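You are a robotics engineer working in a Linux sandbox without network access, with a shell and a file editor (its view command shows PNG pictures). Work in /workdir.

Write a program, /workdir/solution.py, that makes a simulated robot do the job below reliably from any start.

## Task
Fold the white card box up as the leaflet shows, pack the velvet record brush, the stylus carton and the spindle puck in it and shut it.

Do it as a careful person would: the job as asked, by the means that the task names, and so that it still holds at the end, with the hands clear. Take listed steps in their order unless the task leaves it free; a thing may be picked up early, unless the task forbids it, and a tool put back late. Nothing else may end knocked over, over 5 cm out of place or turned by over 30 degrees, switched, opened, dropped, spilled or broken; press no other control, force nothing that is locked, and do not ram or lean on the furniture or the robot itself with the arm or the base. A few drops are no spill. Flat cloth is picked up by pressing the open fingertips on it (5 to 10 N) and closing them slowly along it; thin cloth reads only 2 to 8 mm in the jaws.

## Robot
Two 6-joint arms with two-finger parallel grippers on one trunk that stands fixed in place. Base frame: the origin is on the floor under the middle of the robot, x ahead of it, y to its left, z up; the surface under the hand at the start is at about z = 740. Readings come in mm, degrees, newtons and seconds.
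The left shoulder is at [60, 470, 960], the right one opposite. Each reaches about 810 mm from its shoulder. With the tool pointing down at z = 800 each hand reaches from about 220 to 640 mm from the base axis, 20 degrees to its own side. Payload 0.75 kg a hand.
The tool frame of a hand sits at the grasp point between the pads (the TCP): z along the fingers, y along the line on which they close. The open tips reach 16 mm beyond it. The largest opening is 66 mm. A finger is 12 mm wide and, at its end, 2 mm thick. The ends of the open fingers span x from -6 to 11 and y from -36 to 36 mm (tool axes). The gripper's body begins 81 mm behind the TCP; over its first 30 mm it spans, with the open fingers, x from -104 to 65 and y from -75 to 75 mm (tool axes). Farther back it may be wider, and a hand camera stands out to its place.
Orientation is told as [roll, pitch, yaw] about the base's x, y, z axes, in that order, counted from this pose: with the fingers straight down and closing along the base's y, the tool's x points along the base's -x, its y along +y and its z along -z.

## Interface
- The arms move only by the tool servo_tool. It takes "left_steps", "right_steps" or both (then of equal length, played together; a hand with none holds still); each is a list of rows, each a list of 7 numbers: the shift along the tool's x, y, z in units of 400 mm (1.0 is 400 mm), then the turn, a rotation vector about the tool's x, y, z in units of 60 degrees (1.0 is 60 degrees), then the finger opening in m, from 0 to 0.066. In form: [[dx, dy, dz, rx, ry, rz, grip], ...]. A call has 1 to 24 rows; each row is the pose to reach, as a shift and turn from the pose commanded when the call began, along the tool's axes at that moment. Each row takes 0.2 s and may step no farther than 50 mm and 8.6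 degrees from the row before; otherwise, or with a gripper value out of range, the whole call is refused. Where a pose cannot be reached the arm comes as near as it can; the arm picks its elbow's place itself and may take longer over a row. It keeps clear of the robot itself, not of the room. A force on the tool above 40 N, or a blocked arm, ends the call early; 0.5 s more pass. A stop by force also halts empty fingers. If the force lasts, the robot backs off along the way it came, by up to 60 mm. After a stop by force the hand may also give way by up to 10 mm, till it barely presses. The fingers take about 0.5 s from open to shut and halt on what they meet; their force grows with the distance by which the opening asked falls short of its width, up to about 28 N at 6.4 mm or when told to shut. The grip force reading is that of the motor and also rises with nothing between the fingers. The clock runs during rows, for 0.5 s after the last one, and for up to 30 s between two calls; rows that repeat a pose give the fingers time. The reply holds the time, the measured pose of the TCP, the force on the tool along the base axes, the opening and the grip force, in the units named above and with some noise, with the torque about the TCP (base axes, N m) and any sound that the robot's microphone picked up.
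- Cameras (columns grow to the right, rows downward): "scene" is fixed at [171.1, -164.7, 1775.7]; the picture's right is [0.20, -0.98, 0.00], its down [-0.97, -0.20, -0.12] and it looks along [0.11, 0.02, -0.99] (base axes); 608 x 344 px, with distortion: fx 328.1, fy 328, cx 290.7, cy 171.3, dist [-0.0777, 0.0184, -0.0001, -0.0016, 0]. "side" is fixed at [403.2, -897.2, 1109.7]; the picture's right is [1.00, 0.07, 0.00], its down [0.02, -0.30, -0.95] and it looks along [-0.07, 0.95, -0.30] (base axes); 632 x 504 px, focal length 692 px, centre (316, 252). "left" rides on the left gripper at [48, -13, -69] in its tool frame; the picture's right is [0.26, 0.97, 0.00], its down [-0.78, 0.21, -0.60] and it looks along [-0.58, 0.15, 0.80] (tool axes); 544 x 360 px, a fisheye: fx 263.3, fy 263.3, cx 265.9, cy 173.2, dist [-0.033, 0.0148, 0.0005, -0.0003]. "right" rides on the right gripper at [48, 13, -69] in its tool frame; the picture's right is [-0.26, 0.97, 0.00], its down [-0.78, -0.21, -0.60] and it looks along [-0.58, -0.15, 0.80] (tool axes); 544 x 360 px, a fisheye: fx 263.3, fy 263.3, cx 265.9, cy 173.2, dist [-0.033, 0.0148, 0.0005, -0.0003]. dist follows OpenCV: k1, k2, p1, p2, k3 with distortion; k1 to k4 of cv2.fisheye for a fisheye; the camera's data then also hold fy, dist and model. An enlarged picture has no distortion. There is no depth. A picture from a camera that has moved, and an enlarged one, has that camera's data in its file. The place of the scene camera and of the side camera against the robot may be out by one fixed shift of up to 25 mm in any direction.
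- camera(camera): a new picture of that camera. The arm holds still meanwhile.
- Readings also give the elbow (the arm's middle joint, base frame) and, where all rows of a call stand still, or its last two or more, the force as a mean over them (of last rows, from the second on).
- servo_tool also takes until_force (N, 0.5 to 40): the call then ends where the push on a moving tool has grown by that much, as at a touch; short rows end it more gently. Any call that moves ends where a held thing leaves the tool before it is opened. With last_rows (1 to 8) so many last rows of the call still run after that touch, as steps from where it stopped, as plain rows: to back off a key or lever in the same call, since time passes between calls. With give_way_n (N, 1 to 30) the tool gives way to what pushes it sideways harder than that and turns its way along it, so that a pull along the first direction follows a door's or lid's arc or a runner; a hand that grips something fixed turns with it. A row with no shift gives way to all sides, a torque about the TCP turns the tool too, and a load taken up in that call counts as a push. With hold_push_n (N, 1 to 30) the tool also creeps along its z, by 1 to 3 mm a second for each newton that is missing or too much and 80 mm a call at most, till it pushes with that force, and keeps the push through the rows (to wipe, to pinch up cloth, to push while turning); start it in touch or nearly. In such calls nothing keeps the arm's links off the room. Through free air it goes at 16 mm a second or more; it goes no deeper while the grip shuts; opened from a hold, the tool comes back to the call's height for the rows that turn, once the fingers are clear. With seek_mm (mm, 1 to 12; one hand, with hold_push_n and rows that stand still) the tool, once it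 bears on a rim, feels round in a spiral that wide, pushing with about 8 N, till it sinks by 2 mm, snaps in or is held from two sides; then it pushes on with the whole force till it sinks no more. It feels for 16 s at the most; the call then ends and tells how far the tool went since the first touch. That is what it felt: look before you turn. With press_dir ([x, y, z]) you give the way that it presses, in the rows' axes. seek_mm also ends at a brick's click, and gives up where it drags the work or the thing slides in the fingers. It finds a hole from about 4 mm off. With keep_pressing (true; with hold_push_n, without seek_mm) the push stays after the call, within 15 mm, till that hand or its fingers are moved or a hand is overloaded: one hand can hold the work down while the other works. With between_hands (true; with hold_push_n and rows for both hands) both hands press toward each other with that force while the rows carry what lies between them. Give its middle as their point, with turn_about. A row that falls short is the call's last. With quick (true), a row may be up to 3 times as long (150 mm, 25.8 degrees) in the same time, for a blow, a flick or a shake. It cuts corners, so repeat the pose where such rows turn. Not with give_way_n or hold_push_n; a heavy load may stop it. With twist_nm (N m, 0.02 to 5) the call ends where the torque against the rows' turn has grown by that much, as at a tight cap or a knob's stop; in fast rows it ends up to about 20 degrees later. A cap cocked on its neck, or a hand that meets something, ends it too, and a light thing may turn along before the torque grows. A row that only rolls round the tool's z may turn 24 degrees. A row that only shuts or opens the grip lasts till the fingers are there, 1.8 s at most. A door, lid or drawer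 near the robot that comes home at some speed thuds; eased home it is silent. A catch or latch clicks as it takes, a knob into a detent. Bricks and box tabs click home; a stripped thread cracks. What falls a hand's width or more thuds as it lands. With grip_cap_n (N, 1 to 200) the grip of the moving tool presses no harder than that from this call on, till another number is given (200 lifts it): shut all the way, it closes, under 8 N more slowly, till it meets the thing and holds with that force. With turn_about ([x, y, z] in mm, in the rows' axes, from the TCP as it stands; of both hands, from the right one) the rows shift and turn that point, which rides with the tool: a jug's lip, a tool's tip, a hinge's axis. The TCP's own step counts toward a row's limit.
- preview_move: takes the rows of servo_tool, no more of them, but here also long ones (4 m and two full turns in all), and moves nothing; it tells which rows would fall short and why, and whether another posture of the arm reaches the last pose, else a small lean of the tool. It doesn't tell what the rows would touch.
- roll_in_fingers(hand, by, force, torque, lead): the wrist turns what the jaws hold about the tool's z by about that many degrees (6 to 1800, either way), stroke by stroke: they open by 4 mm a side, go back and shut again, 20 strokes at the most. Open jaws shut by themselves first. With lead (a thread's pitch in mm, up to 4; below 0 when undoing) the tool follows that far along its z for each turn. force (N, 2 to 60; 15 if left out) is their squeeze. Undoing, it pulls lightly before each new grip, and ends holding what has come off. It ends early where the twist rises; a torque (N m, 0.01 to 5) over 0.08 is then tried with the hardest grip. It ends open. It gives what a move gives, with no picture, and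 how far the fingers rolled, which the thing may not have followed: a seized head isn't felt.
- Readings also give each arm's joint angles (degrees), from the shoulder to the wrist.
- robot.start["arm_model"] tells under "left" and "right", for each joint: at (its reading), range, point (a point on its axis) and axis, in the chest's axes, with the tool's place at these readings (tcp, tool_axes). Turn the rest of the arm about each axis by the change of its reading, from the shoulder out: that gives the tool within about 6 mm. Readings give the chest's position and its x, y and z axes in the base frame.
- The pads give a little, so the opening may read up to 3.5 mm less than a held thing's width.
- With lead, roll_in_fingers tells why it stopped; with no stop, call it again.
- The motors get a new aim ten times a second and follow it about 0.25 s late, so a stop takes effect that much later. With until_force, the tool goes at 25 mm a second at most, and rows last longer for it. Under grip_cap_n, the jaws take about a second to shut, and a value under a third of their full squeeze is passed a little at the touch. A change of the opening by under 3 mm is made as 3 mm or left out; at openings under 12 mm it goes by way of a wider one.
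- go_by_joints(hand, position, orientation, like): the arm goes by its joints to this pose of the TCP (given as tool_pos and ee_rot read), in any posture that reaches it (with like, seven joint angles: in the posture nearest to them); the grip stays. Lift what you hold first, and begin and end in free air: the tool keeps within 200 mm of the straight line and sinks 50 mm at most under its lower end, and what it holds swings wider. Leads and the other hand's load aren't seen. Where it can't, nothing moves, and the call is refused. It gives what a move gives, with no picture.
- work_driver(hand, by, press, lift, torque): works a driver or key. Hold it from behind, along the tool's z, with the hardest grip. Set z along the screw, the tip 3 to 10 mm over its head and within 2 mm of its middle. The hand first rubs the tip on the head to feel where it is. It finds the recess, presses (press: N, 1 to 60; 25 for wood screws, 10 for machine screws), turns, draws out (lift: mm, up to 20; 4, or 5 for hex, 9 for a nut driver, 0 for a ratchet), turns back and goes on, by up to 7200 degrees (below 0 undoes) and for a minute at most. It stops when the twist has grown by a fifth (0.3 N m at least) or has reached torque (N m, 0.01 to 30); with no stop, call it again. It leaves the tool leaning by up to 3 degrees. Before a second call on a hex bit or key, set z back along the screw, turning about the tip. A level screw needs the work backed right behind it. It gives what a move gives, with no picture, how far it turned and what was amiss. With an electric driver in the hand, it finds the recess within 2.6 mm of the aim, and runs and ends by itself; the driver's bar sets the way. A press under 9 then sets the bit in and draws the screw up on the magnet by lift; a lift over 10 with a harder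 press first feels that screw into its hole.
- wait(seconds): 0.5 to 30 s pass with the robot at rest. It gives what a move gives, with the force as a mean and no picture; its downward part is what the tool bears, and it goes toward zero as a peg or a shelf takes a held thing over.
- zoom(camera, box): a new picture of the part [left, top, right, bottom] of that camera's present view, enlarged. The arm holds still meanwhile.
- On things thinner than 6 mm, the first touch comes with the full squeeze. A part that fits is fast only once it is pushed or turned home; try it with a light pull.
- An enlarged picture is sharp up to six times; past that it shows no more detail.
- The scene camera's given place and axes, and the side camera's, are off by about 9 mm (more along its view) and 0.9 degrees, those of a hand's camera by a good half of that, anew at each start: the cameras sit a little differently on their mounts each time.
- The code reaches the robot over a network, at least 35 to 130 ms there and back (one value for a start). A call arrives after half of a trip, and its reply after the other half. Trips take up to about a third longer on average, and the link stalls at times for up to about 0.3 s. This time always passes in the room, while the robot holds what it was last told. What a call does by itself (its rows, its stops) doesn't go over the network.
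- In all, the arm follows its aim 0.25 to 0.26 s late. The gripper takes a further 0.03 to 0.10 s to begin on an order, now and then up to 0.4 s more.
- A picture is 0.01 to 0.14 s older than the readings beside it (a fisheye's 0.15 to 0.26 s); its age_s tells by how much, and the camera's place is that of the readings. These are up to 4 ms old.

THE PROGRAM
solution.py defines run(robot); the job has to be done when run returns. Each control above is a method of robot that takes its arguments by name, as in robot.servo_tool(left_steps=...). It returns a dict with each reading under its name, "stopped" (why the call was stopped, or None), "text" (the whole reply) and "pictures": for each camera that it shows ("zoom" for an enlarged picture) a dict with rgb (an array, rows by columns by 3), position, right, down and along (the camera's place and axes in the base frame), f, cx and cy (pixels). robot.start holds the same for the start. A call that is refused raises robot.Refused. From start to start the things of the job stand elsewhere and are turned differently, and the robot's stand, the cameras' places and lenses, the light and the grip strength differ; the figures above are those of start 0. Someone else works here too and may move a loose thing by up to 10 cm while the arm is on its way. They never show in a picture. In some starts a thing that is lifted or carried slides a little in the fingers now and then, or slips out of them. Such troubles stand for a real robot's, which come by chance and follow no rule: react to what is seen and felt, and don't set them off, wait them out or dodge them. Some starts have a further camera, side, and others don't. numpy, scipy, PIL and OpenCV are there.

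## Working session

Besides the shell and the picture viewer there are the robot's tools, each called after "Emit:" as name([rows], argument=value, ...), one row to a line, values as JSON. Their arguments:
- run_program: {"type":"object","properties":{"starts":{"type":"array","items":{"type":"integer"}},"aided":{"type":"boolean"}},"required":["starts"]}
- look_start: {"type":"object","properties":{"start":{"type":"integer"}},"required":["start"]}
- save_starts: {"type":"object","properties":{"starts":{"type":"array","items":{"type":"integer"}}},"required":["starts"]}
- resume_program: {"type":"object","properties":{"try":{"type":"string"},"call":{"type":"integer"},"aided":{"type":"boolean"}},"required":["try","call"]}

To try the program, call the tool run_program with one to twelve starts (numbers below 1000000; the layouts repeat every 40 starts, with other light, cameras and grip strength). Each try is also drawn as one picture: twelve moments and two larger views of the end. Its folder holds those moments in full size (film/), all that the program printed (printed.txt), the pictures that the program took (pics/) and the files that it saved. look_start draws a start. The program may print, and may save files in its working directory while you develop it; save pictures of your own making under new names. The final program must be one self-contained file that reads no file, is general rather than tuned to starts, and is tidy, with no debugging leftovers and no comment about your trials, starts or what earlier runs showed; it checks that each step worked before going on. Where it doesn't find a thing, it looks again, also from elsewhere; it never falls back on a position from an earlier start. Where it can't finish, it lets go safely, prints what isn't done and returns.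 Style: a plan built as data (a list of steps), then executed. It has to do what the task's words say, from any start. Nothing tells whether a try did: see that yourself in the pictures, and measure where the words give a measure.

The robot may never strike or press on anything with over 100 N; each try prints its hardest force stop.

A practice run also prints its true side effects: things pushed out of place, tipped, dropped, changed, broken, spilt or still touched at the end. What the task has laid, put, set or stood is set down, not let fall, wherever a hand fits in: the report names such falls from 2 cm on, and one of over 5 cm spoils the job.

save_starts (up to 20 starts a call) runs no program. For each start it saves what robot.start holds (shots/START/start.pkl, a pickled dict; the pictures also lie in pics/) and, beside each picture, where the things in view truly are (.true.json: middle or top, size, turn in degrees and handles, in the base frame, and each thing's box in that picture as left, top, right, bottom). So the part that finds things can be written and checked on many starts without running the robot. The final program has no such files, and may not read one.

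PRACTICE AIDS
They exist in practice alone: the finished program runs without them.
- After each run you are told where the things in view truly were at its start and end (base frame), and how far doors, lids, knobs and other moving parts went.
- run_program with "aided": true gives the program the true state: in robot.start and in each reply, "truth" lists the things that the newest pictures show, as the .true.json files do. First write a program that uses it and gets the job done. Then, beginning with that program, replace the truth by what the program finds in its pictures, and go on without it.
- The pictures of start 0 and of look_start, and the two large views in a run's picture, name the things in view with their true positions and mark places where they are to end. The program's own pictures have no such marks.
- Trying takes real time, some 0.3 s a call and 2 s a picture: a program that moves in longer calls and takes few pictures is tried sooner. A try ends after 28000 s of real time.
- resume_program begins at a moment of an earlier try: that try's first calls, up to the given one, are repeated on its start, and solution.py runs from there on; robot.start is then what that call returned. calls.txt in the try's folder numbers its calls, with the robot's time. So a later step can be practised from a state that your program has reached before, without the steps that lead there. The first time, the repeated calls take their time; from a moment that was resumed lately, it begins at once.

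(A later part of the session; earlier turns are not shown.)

View /workdir/pics/a.png

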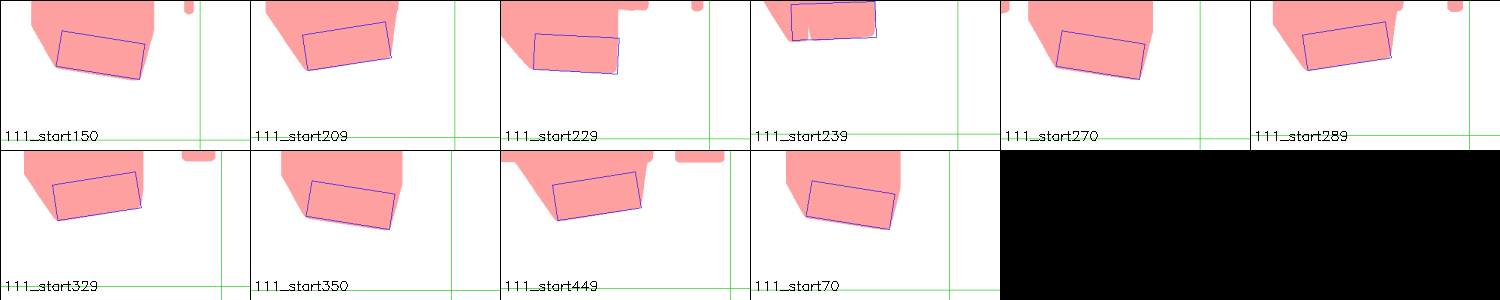

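```bash
cd /workdir && awk '/^#### 9/,/^#### 11/' runs/111_start350/log.txt | cut -c1-170 | tail -42; awk '/^#### 11/,/^#### 12/' runs/111_start350/log.txt | cut -c1-170 | head -4; echo; awk '/^#### 11/,/^#### 12/' runs/111_start270/log.txt | cut -c1-170 | head -34
```

```text
* 485 look:1220<slide:1735 l+r ok 189/207 at [416.   -6.    8.6] d[-7.  -3.  -0.4]
  486 travel:1276<watch:1226 l [ 41.3 308.3 245. ] e [ 1.1  0.9 -0. ] F [ 1 -2 -6] o65.7/0.1 
  487 travel:1276<hover:1285 r [   1.  -110.9  120.3] e [ 0.2 -0.4  0.3] F [13  7 -2] o65.7/0.1 
  488 travel:1276<press:1299 r [   1.  -115.5    9.2] e [ 1.  -0.5  0.2] F [3 2 4] o0.0/16.8 
  489 press:1301<hold_down:1958 r [   0.7 -115.7    2.8] e [ 0.7 -0.7 -0.2] F [ 5  4 14] o0.0/16.9 
  491 travel:1276<hover:1285 l [-55.  120.7  94.9] e [ 0.5 -0.2 -0.1] F [ 2 -1  5] o65.7/0.1 
* 492 look:1220<approach:1292 l ok 149/155 at [416.3  -6.1   8.4] d[-6.7 -2.1 -0.6]
  493 travel:1276<sweep:2016 l [-129.3  105.6   10.9] e [ 0.   0.7 -0.1] F [0 0 4] o65.7/0.0 
  494 sweep:2017<do:2004 l [-47.9  77.7  10.6] e [ 1.2  1.3 -0.4] F [-6 11  3] o65.7/0.1 LS=88.1 LBE=93.6
  495 sweep:2018<do:2004 l [-73.2 113.8  10.8] e [ 0.9 -0.2 -0.2] F [ 8 -9 -6] o65.7/0.0 LBE=46.0
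  496 travel:1276<hover:1285 l [-40.8 118.7  95. ] e [ 0.3 -0.  -0. ] F [-1  1 -8] o65.7/0.0 
* 497 look:1220<do:2008 l ok 143/147 at [416.5  -6.3   8.5] d[-6.5 -2.3 -0.5] LS=87(+1~0.7) LBE=47(-1~0.7)
  498 travel:1276<squeeze:2026 l [-74.6 118.8  10.2] e [-0.3  0.5 -0.8] F [ 3 -3  4] o65.7/0.1 
  499 squeeze:2028<do:2001 l [-54.3  59.2  10.3] e [ 0.7  1.6 -0.7] F [-5 10  3] o65.7/0.3 LBE=122.8
  500 squeeze:2029<do:2001 l [-55.1  58.2   9.8] e [-0.1  0.6 -1.2] F [-6 11  3] o35.2/0.0 LS=86.4 LBE=124.5
  501 squeeze:2030<do:2001 l [-76.3  43.1   9.6] e [ 0.7  1.5 -1.4] F [-3  9  4] o11.7/0.3 LS=89.6 LBE=166.4
  502 squeeze:2031<do:2001 l [-53.2  94.7   9.8] e [-0.3 -0.3 -1.2] F [  5 -11  -7] o66.0/0.2 LS=88.4 LBE=92.2
  503 travel:1276<hover:1285 l [-84.7  99.9  94.7] e [ 1.2  0.2 -0.3] F [ 0 -1 -6] o66.0/0.1 
* 504 look:1220<do:2008 l ok 146/148 at [417.8  -6.7   8.4] d[-6.2 -2.7 -0.6] LBE=92(+1~0.7)
  505 let_go:1312<do:2012 r [  -0.5 -115.2   29. ] e [ 0.  -0.4  1.1] F [ 2  1 -7] o0.0/16.8 
#### 10 fold the inner wall call 505 t=1111.3
  507 travel:1276<watch:1226 l [ 37.4 308.  245.2] e [0.1 0.2 0.2] F [ 0  1 -7] o66.0/0.0 
  508 travel:1276<hover:1285 r [  -5.4 -171.3   94.5] e [-0.4 -0.4 -0.5] F [-1 -2 -5] o66.0/0.1 
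* 510 look:1220<approach:1292 r+l ok 341/375 at [416.1  -5.8   8.3] d[-7.9 -1.8 -0.7]
  511 travel:1276<press:1299 r [  -5.4 -138.7    9.6] e [-0.4 -0.8  0.6] F [2 2 4] o66.0/0.1 
  512 press:1301<set_on:1878 r [  -5.8 -139.5    2.4] e [-0.8 -1.6 -0.6] F [ 2  3 22] o65.5/0.0 
  513 stroke:1913<do:1860 r [  -5.8 -140.4    2.5] e [ 0.  -1.   0.1] F [-4 -7 18] o53.6/8.5 box=(424,-5,742,9,0)
  514 stroke:1914<do:1860 r [  -5.6 -140.4    4.2] e [ 0.2 -0.9  1.2] F [-10 -15  22] o52.5/9.2 IW=24.6 WT=10.0
  515 come_off:1894<do:1866 r [  -5.2 -140.4    4. ] e [ 0.5 -0.9  1. ] F [ 7  7 10] o55.1/0.0 IW=5.9 WT=0.1
  516 come_off:1895<do:1866 r [  -5.  -138.8   11.5] e [0.7 0.7 0.5] F [12  8 -5] o66.0/0.0 
  517 travel:1276<hover:1285 r [  -6.4 -173.    94.5] e [-0.6 -0.5 -0.5] F [-1  1 -6] o66.0/0.1 
* 519 look:1220<do:1869 l+r ok 343/377 at [414.9  -5.8   8.4] d[-8.1 -1.8 -0.6] WT=3(-2~2.7) IW=3(+3~3.0)
  520 travel:1276<hover:1285 r [  -5.9 -170.8   94.8] e [-0.9  0.1 -0.2] F [-12  -8   0] o66.0/0.0 
  521 travel:1276<press:1299 r [  -5.4 -138.2    9.2] e [-0.4 -0.3  0.2] F [3 1 4] o66.0/0.0 
  522 press:1301<set_on:1878 r [  -6.2 -139.2    2.4] e [-1.2 -1.3 -0.6] F [ 3  4 21] o65.3/0.1 
  523 stroke:1913<do:1860 r [  -6.2 -140.2    2.4] e [-0.1 -1.  -0. ] F [ -8 -10  20] o53.6/9.1 
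  524 stroke:1914<do:1860 r [  -5.9 -140.6    3.9] e [ 0.3 -1.4  0.8] F [-11 -13  23] o52.1/9.1 IW=32.3 WT=8.6
  525 come_off:1894<do:1866 r [  -5.8 -139.6    3.7] e [ 0.4 -0.4  0.7] F [ 7  7 10] o55.1/0.1 IW=10.3 WT=0.2
  526 come_off:1895<do:1866 r [  -4.2 -138.5   11.1] e [2.  0.7 0.1] F [11  8 -5] o66.0/0.0 
  527 travel:1276<hover:1285 r [  -6.6 -172.3   95.5] e [-0.4 -0.1  0.5] F [-2 -1 -6] o66.0/0.0 
* 529 look:1220<do:1869 l+r ok 348/379 at [415.   -6.6   8.4] d[-8.  -1.6 -0.6] WT=5(-5~2.7) IW=5(+5~3.0)
#### 11 roll the front wall over the ears call 529 t=1156.5
#### 11 roll the front wall over the ears call 529 t=1156.5
  530 travel:1276<watch:1226 r [ -44.7 -266.7  150.1] e [-0.1 -0.4  0.1] F [11  5 -2] o66.0/0.1 leaflet=(637,150,873,-96,0)
  532 travel:1276<hover:1285 l [ -0.   39.  120.6] e [-0.  -1.   0.6] F [-6  9  2] o66.0/0.1 
* 534 look:1220<approach:1292 l+r ok 373/415 at [415.   -7.4   8.4] d[-8.  -2.4 -0.6] WT=5(-4~2.8) IW=5(+5~3.1)

#### 11 roll the front wall over the ears call 531 t=1200.6
  532 travel:1276<watch:1226 r [ -31.8 -267.7  149.3] e [ 0.7  0.3 -0.7] F [10  5 -4] o65.5/0.0 
  534 travel:1276<hover:1285 l [ -0.2  39.7 119.7] e [-0.2 -0.3 -0.3] F [-7  8  2] o65.8/0.0 
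* 536 look:1220<approach:1292 l+r ok 336/382 at [408.2   0.6   6.8] d[-6.8 -2.4 -0.2] WT=6(-6~2.8) IW=6(+6~3.1)
  537 travel:1276<press:1299 l [-1.7 40.1  8.3] e [-1.7  0.1 -0.7] F [-7  7  5] o0.0/25.9 
  538 press:1301<hold_down:1958 l [-1.6 39.4  3.7] e [-1.6 -0.6  0.7] F [ 7 -8 22] o0.0/25.9 
* 539 look:1220<do:2097 r ok 201/246 at [408.2   0.6   6.9] d[-6.8 -2.4 -0.1] WT=5(-5~3.0) IW=6(+6~3.3)
  540 travel:1276<lift:2121 r [  -1.3 -207.     1.9] e [-1.3 -0.4 -1.1] F [-8 -2  6] o0.0/24.1 
  542 lift:2125<do:2099 r [   1.4 -139.     4.6] e [ 1.4 -3.5 -1.8] F [-9 -7  5] o0.0/23.5 IW=30.9 WT=9.4 FW=19.3
  543 lift:2126<do:2099 r [  0.5 -84.2  44.7] e [ 0.5 -3.6 -1.9] F [-12 -10   2] o0.0/23.6 IW=16.2 WT=1.4 LFE=89.4 FW=87.2 RFE=89.4
  544 lift:2127<do:2099 r [   0.9 -167.6   33.8] e [ 0.9  0.3 -0.2] F [10  4 -9] o0.0/24.1 LFE=87.4 FW=43.5 RFE=87.8
  546 travel:1276<hover:1285 r [-74.4 -91.  169.5] e [ 0.6 -1.  -0.5] F [ 0  0 -6] o65.8/0.1 
* 547 look:1220<lift:2129 r ok 231/263 at [408.2   1.    7.2] d[-6.8 -3.  -0.8] FW=42(+1~1.2) WT=10(-8~3.0) IW=10(+6~2.9)
  549 travel:1276<roll_over:2137 r [  -0.5 -162.4   28.3] e [-0.5 -0.4 -1.2] F [-9 -3  5] o0.0/25.8 
  550 roll_over:2138<do:2101 r [  0.8 -83.7  45.2] e [ 0.8 -3.  -1.4] F [-11 -10   2] o0.0/25.8 LFE=89.5 FW=88.2 RFE=89.5
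  551 roll_over:2140<do:2101 r [  1.6 -79.4  71.7] e [1.6 1.7 3.1] F [13  9 -2] o50.2/0.1 IW=19.1 WT=3.7 FW=90.2 LS=88.3
  552 roll_over:2141<do:2101 r [ -3.3 -61.9  44.6] e [-3.3  3.4 -3.5] F [-7 -6 10] o28.6/0.9 IW=34.4 WT=96.8 FW=88.1 RS=90.0 LS=90.1
  553 roll_over:2142<do:2101 r [  0.3 -48.8  27.7] e [0.3 2.4 3.4] F [-3  0  7] o34.3/1.1 IW=40.8 FW=89.4
  554 squeeze_home:2160<do:2104 r [  1.8 -59.9  21.2] e [1.8 2.1 7.2] F [-14 -13   8] o22.6/12.9 IW=61.5
  555 squeeze_home:2162<do:2104 r [  2.  -81.6  23.7] e [2.  1.7 8.7] F [8 8 3] o17.7/23.8 IW=87.0 WT=78.8 FW=90.5
  556 squeeze_home:2167<do:2104 r [  2.8 -80.7  22.2] e [2.8 2.6 7.2] F [10  7  1] o9.1/33.0 IW=109.7 WT=70.4
!! heard click, click
  557 squeeze_home:2167<do:2104 r [  2.4 -82.   22.1] e [2.4 1.3 7.1] F [-13 -14   8] o9.1/33.2 IW=100.2 WT=80.3
  558 squeeze_home:2170<do:2104 r [  0.1 -90.5  15.2] e [ 0.1 -0.5  0.2] F [10 11 -4] o30.4/0.1 IW=98.9 FW=89.6
  559 squeeze_home:2171<do:2104 r [  0.4 -89.6  93.9] e [ 0.4  0.4 -1.1] F [-2 -1 -6] o30.4/0.1 
  560 let_go:1312<do:2105 l [-0.3 40.  28.2] e [ 1.1  0.9 -0.5] F [ 8 -9 -8] o0.0/25.5 
  562 travel:1276<watch:1226 l [ 38.5 308.  245.3] e [-0.2  0.4  0.3] F [11 -7  0] o66.0/0.1 
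  564 travel:1276<watch:1226 r [ -33.3 -267.7  149.6] e [ 0.4  0.1 -0.4] F [11  6  0] o66.0/0.1 leaflet=(632,150,873,-97,0)
* 566 look:1220<do:2112 l+r ok 449/487 at [407.8   2.4   7.4] d[-7.2 -1.6 -0.6] WT=87(-7~0.2) IW=92(+6~0.2)
  567 travel:1276<press:1299 r [ -0.3 -74.9  62.2] e [-0.3  1.1 -0.1] F [4 3 3] o0.0/24.0 
  568 press:1301<do:2113 r [ -0.1 -74.4  56.3] e [-0.1  1.6 -0. ] F [ 5  6 18] o0.0/24.5 IW=91.8 WT=87.4
  570 let_go:1312<do:2115 r [ -0.8 -74.9  80.5] e [-0.7 -0.5 -0.8] F [-1 -1 -6] o0.0/24.1 IW=89.2 WT=90.1
#### 12 fold the right wing call 570 t=1309.7
```

```bash
cd /workdir && cat src/*.py | diff - solution.py && echo same && wc -l solution.py && ls runs | tail -30
```

```text
same
2487 solution.py
104_start31
104_start32
104_start33
104_start34
104_start35
104_start36
104_start37
104_start38
104_start39
105_start30
105_start37
105_start39
105_start69
105_start70
105_start72
105_start77
105_start79
109_start39
110_start209
110_start70
111_start150
111_start209
111_start229
111_start239
111_start270
111_start289
111_start329
111_start350
111_start449
111_start70
```

Emit:
run_program(starts=[520,521,522,523,524,525,526,527,528,529])

```text
start 520: the program ran to its end; ended at 1595 s after 658 calls; force stops 0; side effects: none; picture: runs/112_start520/film.png
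truly, at the start (base frame, mm): white card box middle [299.0, -28.0, 741.0], turned 4.0 degrees; velvet record brush middle [555.0, -328.0, 750.0], turned -96.0 degrees; white card box inside top [299.0, -26.0, 743.0], turned 4.0 degrees; stylus carton middle [414.0, -326.0, 749.0], turned -95.0 degrees; spindle puck middle [236.0, -306.0, 748.0], turned -141.0 degrees; white card box left side middle [186.0, -35.0, 741.0], turned to -0.0 degrees (shut 90.0, open 0.0); white card box front wall middle [306.0, -136.0, 741.0], turned to -0.0 degrees (shut 90.0, open 0.0); white card box back wall middle [292.0, 80.0, 741.0], turned to -0.0 degrees (shut 90.0, open 0.0); white card box right side middle [412.0, -21.0, 741.0], turned to -0.0 degrees (shut 90.0, open 0.0); white card box wall top middle [308.0, -166.0, 741.0], turned to -0.0 degrees (shut 90.0, open 0.0); white card box left front ear middle [193.0, -142.0, 741.0], turned to -0.0 degrees (shut 90.0, open 0.0); white card box left back ear middle [180.0, 72.0, 741.0], turned to 0.0 degrees (shut 90.0, open 0.0); white card box right front ear middle [419.0, -128.0, 741.0], turned to -0.0 degrees (shut 90.0, open 0.0); white card box inner wall middle [310.0, -195.0, 741.0], turned to -0.0 degrees (shut 90.0, open 0.0); white card box right back ear middle [405.0, 86.0, 741.0], turned to 0.0 degrees (shut 90.0, open 0.0); white card box lid middle [286.0, 183.0, 741.0], turned to 0.0 degrees (shut 90.0, open 0.0)
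truly, at the end (base frame, mm): white card box middle [408.0, -12.0, 741.0], turned -2.0 degrees; velvet record brush middle [402.0, 5.0, 753.0], turned -1.0 degrees; white card box inside top [408.0, -11.0, 743.0], turned -2.0 degrees; stylus carton middle [375.0, -46.0, 752.0], turned 88.0 degrees; spindle puck middle [436.0, -51.0, 751.0], turned 126.0 degrees; white card box wall top middle [405.0, -91.0, 795.0], turned to 90.4 degrees (shut 90.0, open 0.0); white card box left front ear middle [348.0, -89.0, 768.0], turned to 89.6 degrees (shut 90.0, open 0.0); white card box front wall middle [405.0, -94.0, 768.0], turned to 89.5 degrees (shut 90.0, open 0.0); white card box lid flap middle [406.0, -82.0, 776.0], turned to 88.3 degrees (shut 90.0, open 0.0); white card box inner wall middle [406.0, -87.0, 768.0], turned to 88.8 degrees (shut 90.0, open 0.0); white card box right front ear middle [462.0, -92.0, 768.0], turned to 89.6 degrees (shut 90.0, open 0.0); white card box left back ear middle [353.0, 68.0, 768.0], turned to 89.5 degrees (shut 90.0, open 0.0); white card box back wall middle [411.0, 70.0, 768.0], turned to 87.5 degrees (shut 90.0, open 0.0)
truly, parts that move: white card box left side turns from 90 (shut) to 0 (open) degrees: -0 at the start, -0 to 157.3 on the way, 90.1 at the end; white card box front wall turns from 90 (shut) to 0 (open) degrees: -0 at the start, -0.1 to 90.5 on the way, 89.5 at the end; white card box back wall turns from 90 (shut) to 0 (open) degrees: -0 at the start, -0.1 to 90.6 on the way, 87.5 at the end; white card box right side turns from 90 (shut) to 0 (open) degrees: -0 at the start, -0 to 156.9 on the way, 90.3 at the end; white card box wall top turns from 90 (shut) to 0 (open) degrees: -0 at the start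, -0.1 to 97.8 on the way, 90.4 at the end; white card box left front ear turns from 90 (shut) to 0 (open) degrees: -0 at the start, -68.4 to 160.7 on the way, 89.6 at the end; white card box left back ear turns from 90 (shut) to 0 (open) degrees: 0 at the start, -68.3 to 167.6 on the way, 89.5 at the end; white card box right front ear turns from 90 (shut) to 0 (open) degrees: -0 at the start, -66.3 to 159.6 on the way, 89.6 at the end
The box is folded, packed and shut.

start 521: the program ran to its end; ended at 1706 s after 702 calls; force stops 0; side effects: none; picture: runs/112_start521/film.png
truly, at the start (base frame, mm): white card box middle [450.0, 249.0, 741.0], turned 34.0 degrees; velvet record brush middle [427.0, -64.0, 750.0], turned -132.0 degrees; white card box inside top [449.0, 251.0, 743.0], turned 34.0 degrees; stylus carton middle [568.0, -51.0, 749.0], turned -41.0 degrees; spindle puck middle [405.0, -223.0, 748.0], turned -91.0 degrees; white card box left side middle [356.0, 187.0, 741.0], turned to -0.0 degrees (shut 90.0, open 0.0); white card box left back ear middle [297.0, 276.0, 741.0], turned to 0.0 degrees (shut 90.0, open 0.0); white card box left front ear middle [416.0, 97.0, 741.0], turned to -0.0 degrees (shut 90.0, open 0.0); white card box back wall middle [390.0, 339.0, 741.0], turned to -0.0 degrees (shut 90.0, open 0.0); white card box front wall middle [510.0, 159.0, 741.0], turned to -0.0 degrees (shut 90.0, open 0.0); white card box wall top middle [527.0, 134.0, 741.0], turned to -0.0 degrees (shut 90.0, open 0.0); white card box left lid wing middle [246.0, 371.0, 741.0], turned to 0.0 degrees (shut 90.0, open 0.0); white card box inner wall middle [543.0, 110.0, 741.0], turned to -0.0 degrees (shut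 90.0, open 0.0); white card box lid middle [333.0, 425.0, 741.0], turned to 0.0 degrees (shut 90.0, open 0.0); white card box right side middle [545.0, 312.0, 741.0], turned to -0.0 degrees (shut 90.0, open 0.0); white card box right back ear middle [485.0, 401.0, 741.0], turned to 0.0 degrees (shut 90.0, open 0.0)
truly, at the end (base frame, mm): white card box middle [408.0, -4.0, 741.0], turned 0.0 degrees; velvet record brush middle [390.0, 14.0, 753.0], turned 0.0 degrees; white card box inside top [408.0, -3.0, 743.0], turned 0.0 degrees; stylus carton middle [375.0, -37.0, 752.0], turned -90.0 degrees; spindle puck middle [436.0, -36.0, 751.0], turned 175.0 degrees; patching spool middle [396.0, -690.0, 767.0], turned -90.0 degrees; notions tin middle [526.0, -670.0, 757.0], turned -90.0 degrees; white card box wall top middle [407.0, -83.0, 795.0], turned to 90.3 degrees (shut 90.0, open 0.0); white card box left front ear middle [350.0, -83.0, 768.0], turned to 89.6 degrees (shut 90.0, open 0.0); white card box front wall middle [407.0, -86.0, 768.0], turned to 89.5 degrees (shut 90.0, open 0.0); white card box left back ear middle [351.0, 74.0, 768.0], turned to 89.5 degrees (shut 90.0, open 0.0); white card box back wall middle [408.0, 78.0, 768.0], turned to 87.6 degrees (shut 90.0, open 0.0); white card box inner wall middle [407.0, -79.0, 768.0], turned to 89.0 degrees (shut 90.0, open 0.0); white card box lid flap middle [407.0, -75.0, 772.0], turned to 87.3 degrees (shut 90.0, open 0.0); white card box right front ear middle [464.0, -83.0, 768.0], turned to 89.6 degrees (shut 90.0, open 0.0); white card box right back ear middle [465.0, 74.0, 768.0], turned to 89.5 degrees (shut 90.0, open 0.0)
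truly, parts that move: white card box left side turns from 90 (shut) to 0 (open) degrees: -0 at the start, -0 to 157.9 on the way, 90.4 at the end; white card box left back ear turns from 90 (shut) to 0 (open) degrees: 0 at the start, -68.7 to 168.6 on the way, 89.5 at the end; white card box left front ear turns from 90 (shut) to 0 (open) degrees: -0 at the start, -68.7 to 160.8 on the way, 89.6 at the end; white card box back wall turns from 90 (shut) to 0 (open) degrees: -0 at the start, -0.5 to 90.6 on the way, 87.6 at the end; white card box front wall turns from 90 (shut) to 0 (open) degrees: -0 at the start, -0.1 to 90.6 on the way, 89.5 at the end; white card box wall top turns from 90 (shut) to 0 (open) degrees: -0 at the start, -0.1 to 98.3 on the way, 90.3 at the end; white card box left lid wing turns from 90 (shut) to 0 (open) degrees: 0 at the start, 0 to 158 on the way, 93.8 at the end; white card box inner wall turns from 90 (shut) to 0 (open) degrees: -0 at the start, -0 to 109.7 on the way, 89 at the end
The box is folded, packed and shut.

start 522: the program ran to its end; ended at 1696 s after 694 calls; force stops 0; side effects: none; picture: runs/112_start522/film.png
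truly, at the start (base frame, mm): white card box middle [474.0, 157.0, 741.0], turned -9.0 degrees; velvet record brush middle [285.0, -23.0, 750.0], turned -102.0 degrees; white card box inside top [475.0, 159.0, 743.0], turned -9.0 degrees; stylus carton middle [426.0, -140.0, 749.0], turned 38.0 degrees; spindle puck middle [349.0, -321.0, 748.0], turned -148.0 degrees; white card box left front ear middle [345.0, 70.0, 741.0], turned to -0.0 degrees (shut 90.0, open 0.0); white card box left side middle [363.0, 176.0, 741.0], turned to -0.0 degrees (shut 90.0, open 0.0); white card box inner wall middle [447.0, -8.0, 741.0], turned to -0.0 degrees (shut 90.0, open 0.0); white card box front wall middle [456.0, 50.0, 741.0], turned to -0.0 degrees (shut 90.0, open 0.0); white card box wall top middle [452.0, 21.0, 741.0], turned to -0.0 degrees (shut 90.0, open 0.0); white card box left back ear middle [381.0, 282.0, 741.0], turned to 0.0 degrees (shut 90.0, open 0.0); white card box back wall middle [492.0, 264.0, 741.0], turned to -0.0 degrees (shut 90.0, open 0.0); white card box right front ear middle [568.0, 32.0, 741.0], turned to -0.0 degrees (shut 90.0, open 0.0); white card box right side middle [586.0, 138.0, 741.0], turned to -0.0 degrees (shut 90.0, open 0.0); white card box left lid wing middle [409.0, 386.0, 741.0], turned to 0.0 degrees (shut 90.0, open 0.0); white card box right back ear middle [604.0, 245.0, 741.0], turned to 0.0 degrees (shut 90.0, open 0.0)
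truly, at the end (base frame, mm): white card box middle [403.0, -7.0, 741.0], turned 0.0 degrees; velvet record brush middle [385.0, 10.0, 753.0], turned 179.0 degrees; white card box inside top [403.0, -5.0, 743.0], turned 0.0 degrees; stylus carton middle [369.0, -39.0, 752.0], turned -91.0 degrees; spindle puck middle [430.0, -44.0, 751.0], turned 122.0 degrees; white card box wall top middle [403.0, -86.0, 795.0], turned to 89.8 degrees (shut 90.0, open 0.0); white card box left front ear middle [346.0, -85.0, 768.0], turned to 89.6 degrees (shut 90.0, open 0.0); white card box left back ear middle [347.0, 72.0, 768.0], turned to 89.5 degrees (shut 90.0, open 0.0); patching spool middle [346.0, -790.0, 767.0], turned -90.0 degrees; white card box front wall middle [403.0, -89.0, 768.0], turned to 89.5 degrees (shut 90.0, open 0.0); white card box back wall middle [404.0, 76.0, 768.0], turned to 87.5 degrees (shut 90.0, open 0.0); white card box lid flap middle [403.0, -77.0, 776.0], turned to 88.3 degrees (shut 90.0, open 0.0); white card box inner wall middle [403.0, -82.0, 768.0], turned to 89.4 degrees (shut 90.0, open 0.0); white card box right front ear middle [460.0, -86.0, 768.0], turned to 89.6 degrees (shut 90.0, open 0.0); white card box right back ear middle [461.0, 71.0, 768.0], turned to 89.5 degrees (shut 90.0, open 0.0); notions tin middle [476.0, -770.0, 757.0], turned -90.0 degrees
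truly, parts that move: white card box left front ear turns from 90 (shut) to 0 (open) degrees: -0 at the start, -69.7 to 158.8 on the way, 89.6 at the end; white card box left side turns from 90 (shut) to 0 (open) degrees: -0 at the start, -0 to 158.2 on the way, 90.1 at the end; white card box inner wall turns from 90 (shut) to 0 (open) degrees: -0 at the start, -0 to 109.8 on the way, 89.4 at the end; white card box front wall turns from 90 (shut) to 0 (open) degrees: -0 at the start, -0.1 to 90.5 on the way, 89.5 at the end; white card box wall top turns from 90 (shut) to 0 (open) degrees: -0 at the start, -0.1 to 97.5 on the way, 89.8 at the end; white card box left back ear turns from 90 (shut) to 0 (open) degrees: 0 at the start, -69.6 to 168.3 on the way, 89.5 at the end; white card box back wall turns from 90 (shut) to 0 (open) degrees: -0 at the start, -0.1 to 90.6 on the way, 87.5 at the end; white card box right front ear turns from 90 (shut) to 0 (open) degrees: -0 at the start, -65.9 to 161.4 on the way, 89.6 at the end
While trying to turn the right front ear in: the fingers have missed the stylus carton
The box is folded, packed and shut.

start 523: the program ran to its end; ended at 1735 s after 704 calls; force stops 0; side effects: none; picture: runs/112_start523/film.png
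truly, at the start (base frame, mm): white card box middle [373.0, 128.0, 741.0], turned -5.0 degrees; velvet record brush middle [611.0, -111.0, 750.0], turned 70.0 degrees; white card box inside top [373.0, 130.0, 743.0], turned -5.0 degrees; stylus carton middle [515.0, -222.0, 749.0], turned 130.0 degrees; spindle puck middle [343.0, -190.0, 748.0], turned -122.0 degrees; white card box front wall middle [363.0, 20.0, 741.0], turned to -0.0 degrees (shut 90.0, open 0.0); white card box left side middle [260.0, 138.0, 741.0], turned to -0.0 degrees (shut 90.0, open 0.0); white card box wall top middle [361.0, -9.0, 741.0], turned to -0.0 degrees (shut 90.0, open 0.0); white card box left front ear middle [251.0, 31.0, 741.0], turned to -0.0 degrees (shut 90.0, open 0.0); white card box inner wall middle [358.0, -39.0, 741.0], turned to -0.0 degrees (shut 90.0, open 0.0); white card box back wall middle [382.0, 236.0, 741.0], turned to -0.0 degrees (shut 90.0, open 0.0); white card box right side middle [485.0, 119.0, 741.0], turned to -0.0 degrees (shut 90.0, open 0.0); white card box right front ear middle [476.0, 12.0, 741.0], turned to -0.0 degrees (shut 90.0, open 0.0); white card box left back ear middle [269.0, 245.0, 741.0], turned to 0.0 degrees (shut 90.0, open 0.0); white card box right back ear middle [494.0, 226.0, 741.0], turned to 0.0 degrees (shut 90.0, open 0.0); white card box lid middle [391.0, 339.0, 741.0], turned to 0.0 degrees (shut 90.0, open 0.0)
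truly, at the end (base frame, mm): white card box middle [404.0, -2.0, 741.0], turned 0.0 degrees; velvet record brush middle [393.0, 15.0, 753.0], turned -179.0 degrees; white card box inside top [404.0, 0.0, 743.0], turned 0.0 degrees; stylus carton middle [372.0, -33.0, 752.0], turned 90.0 degrees; spindle puck middle [432.0, -41.0, 751.0], turned 146.0 degrees; white card box wall top middle [404.0, -81.0, 795.0], turned to 90.0 degrees (shut 90.0, open 0.0); white card box left front ear middle [347.0, -80.0, 768.0], turned to 89.6 degrees (shut 90.0, open 0.0); white card box front wall middle [404.0, -84.0, 768.0], turned to 89.5 degrees (shut 90.0, open 0.0); white card box inner wall middle [404.0, -77.0, 768.0], turned to 89.2 degrees (shut 90.0, open 0.0); white card box lid flap middle [404.0, -72.0, 772.0], turned to 87.3 degrees (shut 90.0, open 0.0); white card box left back ear middle [347.0, 76.0, 768.0], turned to 89.5 degrees (shut 90.0, open 0.0); white card box back wall middle [404.0, 81.0, 768.0], turned to 87.6 degrees (shut 90.0, open 0.0); patching spool middle [396.0, -790.0, 767.0], turned -90.0 degrees; white card box right front ear middle [461.0, -81.0, 768.0], turned to 89.6 degrees (shut 90.0, open 0.0)
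truly, parts that move: white card box front wall turns from 90 (shut) to 0 (open) degrees: -0 at the start, -0.1 to 90.5 on the way, 89.5 at the end; white card box left side turns from 90 (shut) to 0 (open) degrees: -0 at the start, -0 to 156.2 on the way, 90.3 at the end; white card box wall top turns from 90 (shut) to 0 (open) degrees: -0 at the start, -0.1 to 98.1 on the way, 90 at the end; white card box left front ear turns from 90 (shut) to 0 (open) degrees: -0 at the start, -65.3 to 160.3 on the way, 89.6 at the end; white card box inner wall turns from 90 (shut) to 0 (open) degrees: -0 at the start, -0 to 109.6 on the way, 89.2 at the end; white card box back wall turns from 90 (shut) to 0 (open) degrees: -0 at the start, -0.2 to 90.5 on the way, 87.6 at the end; white card box right side turns from 90 (shut) to 0 (open) degrees: -0 at the start, -0 to 158 on the way, 90.3 at the end; white card box right front ear turns from 90 (shut) to 0 (open) degrees: -0 at the start, -70.9 to 159.5 on the way, 89.6 at the end
The box is folded, packed and shut.

start 524: the program ran to its end; ended at 1675 s after 683 calls; force stops 0; side effects: none; picture: runs/112_start524/film.png
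truly, at the start (base frame, mm): white card box middle [373.0, 34.0, 741.0], turned -31.0 degrees; velvet record brush middle [300.0, -325.0, 750.0], turned -33.0 degrees; white card box inside top [373.0, 36.0, 743.0], turned -31.0 degrees; stylus carton middle [567.0, -198.0, 749.0], turned -81.0 degrees; spindle puck middle [348.0, -243.0, 748.0], turned -25.0 degrees; white card box left front ear middle [220.0, 0.0, 741.0], turned to -0.0 degrees (shut 90.0, open 0.0); white card box front wall middle [317.0, -58.0, 741.0], turned to -0.0 degrees (shut 90.0, open 0.0); white card box left side middle [275.0, 93.0, 741.0], turned to -0.0 degrees (shut 90.0, open 0.0); white card box wall top middle [302.0, -84.0, 741.0], turned to -0.0 degrees (shut 90.0, open 0.0); white card box inner wall middle [287.0, -109.0, 741.0], turned to -0.0 degrees (shut 90.0, open 0.0); white card box right front ear middle [414.0, -116.0, 741.0], turned to -0.0 degrees (shut 90.0, open 0.0); white card box left back ear middle [331.0, 185.0, 741.0], turned to 0.0 degrees (shut 90.0, open 0.0); white card box back wall middle [428.0, 127.0, 741.0], turned to -0.0 degrees (shut 90.0, open 0.0); white card box right side middle [470.0, -24.0, 741.0], turned to -0.0 degrees (shut 90.0, open 0.0); white card box right back ear middle [525.0, 69.0, 741.0], turned to 0.0 degrees (shut 90.0, open 0.0); white card box lid middle [481.0, 216.0, 741.0], turned to 0.0 degrees (shut 90.0, open 0.0)
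truly, at the end (base frame, mm): white card box middle [405.0, 2.0, 741.0], turned 0.0 degrees; velvet record brush middle [402.0, 19.0, 753.0], turned -1.0 degrees; white card box inside top [405.0, 4.0, 743.0], turned 0.0 degrees; stylus carton middle [373.0, -29.0, 752.0], turned -91.0 degrees; spindle puck middle [432.0, -36.0, 751.0], turned -115.0 degrees; white card box wall top middle [404.0, -76.0, 794.0], turned to 91.1 degrees (shut 90.0, open 0.0); white card box left back ear middle [348.0, 81.0, 768.0], turned to 89.5 degrees (shut 90.0, open 0.0); white card box back wall middle [405.0, 85.0, 768.0], turned to 87.6 degrees (shut 90.0, open 0.0); white card box left front ear middle [347.0, -76.0, 768.0], turned to 89.6 degrees (shut 90.0, open 0.0); white card box front wall middle [404.0, -79.0, 768.0], turned to 89.5 degrees (shut 90.0, open 0.0); white card box inner wall middle [405.0, -72.0, 768.0], turned to 88.1 degrees (shut 90.0, open 0.0); white card box lid flap middle [405.0, -68.0, 772.0], turned to 87.2 degrees (shut 90.0, open 0.0); white card box right back ear middle [462.0, 81.0, 768.0], turned to 89.5 degrees (shut 90.0, open 0.0); white card box right front ear middle [462.0, -76.0, 768.0], turned to 89.6 degrees (shut 90.0, open 0.0)
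truly, parts that move: white card box left front ear turns from 90 (shut) to 0 (open) degrees: -0 at the start, -78.9 to 158.1 on the way, 89.6 at the end; white card box front wall turns from 90 (shut) to 0 (open) degrees: -0 at the start, -0.1 to 90.5 on the way, 89.5 at the end; white card box left side turns from 90 (shut) to 0 (open) degrees: -0 at the start, -0 to 162 on the way, 90.4 at the end; white card box wall top turns from 90 (shut) to 0 (open) degrees: -0 at the start, -0.1 to 97.4 on the way, 91.1 at the end; white card box inner wall turns from 90 (shut) to 0 (open) degrees: -0 at the start, -0 to 109.4 on the way, 88.1 at the end; white card box right front ear turns from 90 (shut) to 0 (open) degrees: -0 at the start, -68.1 to 160.1 on the way, 89.6 at the end; white card box left back ear turns from 90 (shut) to 0 (open) degrees: 0 at the start, -78.9 to 167.8 on the way, 89.5 at the end; white card box back wall turns from 90 (shut) to 0 (open) degrees: -0 at the start, -0.1 to 90.5 on the way, 87.6 at the end
While trying to calibrate the left hand: the left hand does not reach [330. 430. 990.]
The box is folded, packed and shut.

start 525: the program ran to its end; ended at 1886 s after 773 calls; force stops 0; side effects: none; picture: runs/112_start525/film.png
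truly, at the start (base frame, mm): white card box middle [405.0, 69.0, 741.0], turned -21.0 degrees; velvet record brush middle [603.0, -36.0, 750.0], turned 124.0 degrees; white card box inside top [405.0, 70.0, 743.0], turned -21.0 degrees; stylus carton middle [493.0, -256.0, 749.0], turned -10.0 degrees; spindle puck middle [437.0, -193.0, 748.0], turned -76.0 degrees; white card box left side middle [299.0, 110.0, 741.0], turned to -0.0 degrees (shut 90.0, open 0.0); white card box left front ear middle [260.0, 10.0, 741.0], turned to -0.0 degrees (shut 90.0, open 0.0); white card box front wall middle [365.0, -32.0, 741.0], turned to -0.0 degrees (shut 90.0, open 0.0); white card box left back ear middle [339.0, 210.0, 741.0], turned to 0.0 degrees (shut 90.0, open 0.0); white card box wall top middle [354.0, -60.0, 741.0], turned to -0.0 degrees (shut 90.0, open 0.0); white card box inner wall middle [343.0, -87.0, 741.0], turned to -0.0 degrees (shut 90.0, open 0.0); white card box back wall middle [444.0, 169.0, 741.0], turned to -0.0 degrees (shut 90.0, open 0.0); white card box right front ear middle [470.0, -73.0, 741.0], turned to -0.0 degrees (shut 90.0, open 0.0); white card box right side middle [510.0, 27.0, 741.0], turned to -0.0 degrees (shut 90.0, open 0.0); white card box left lid wing middle [388.0, 306.0, 741.0], turned to 0.0 degrees (shut 90.0, open 0.0); white card box right back ear middle [549.0, 127.0, 741.0], turned to 0.0 degrees (shut 90.0, open 0.0)
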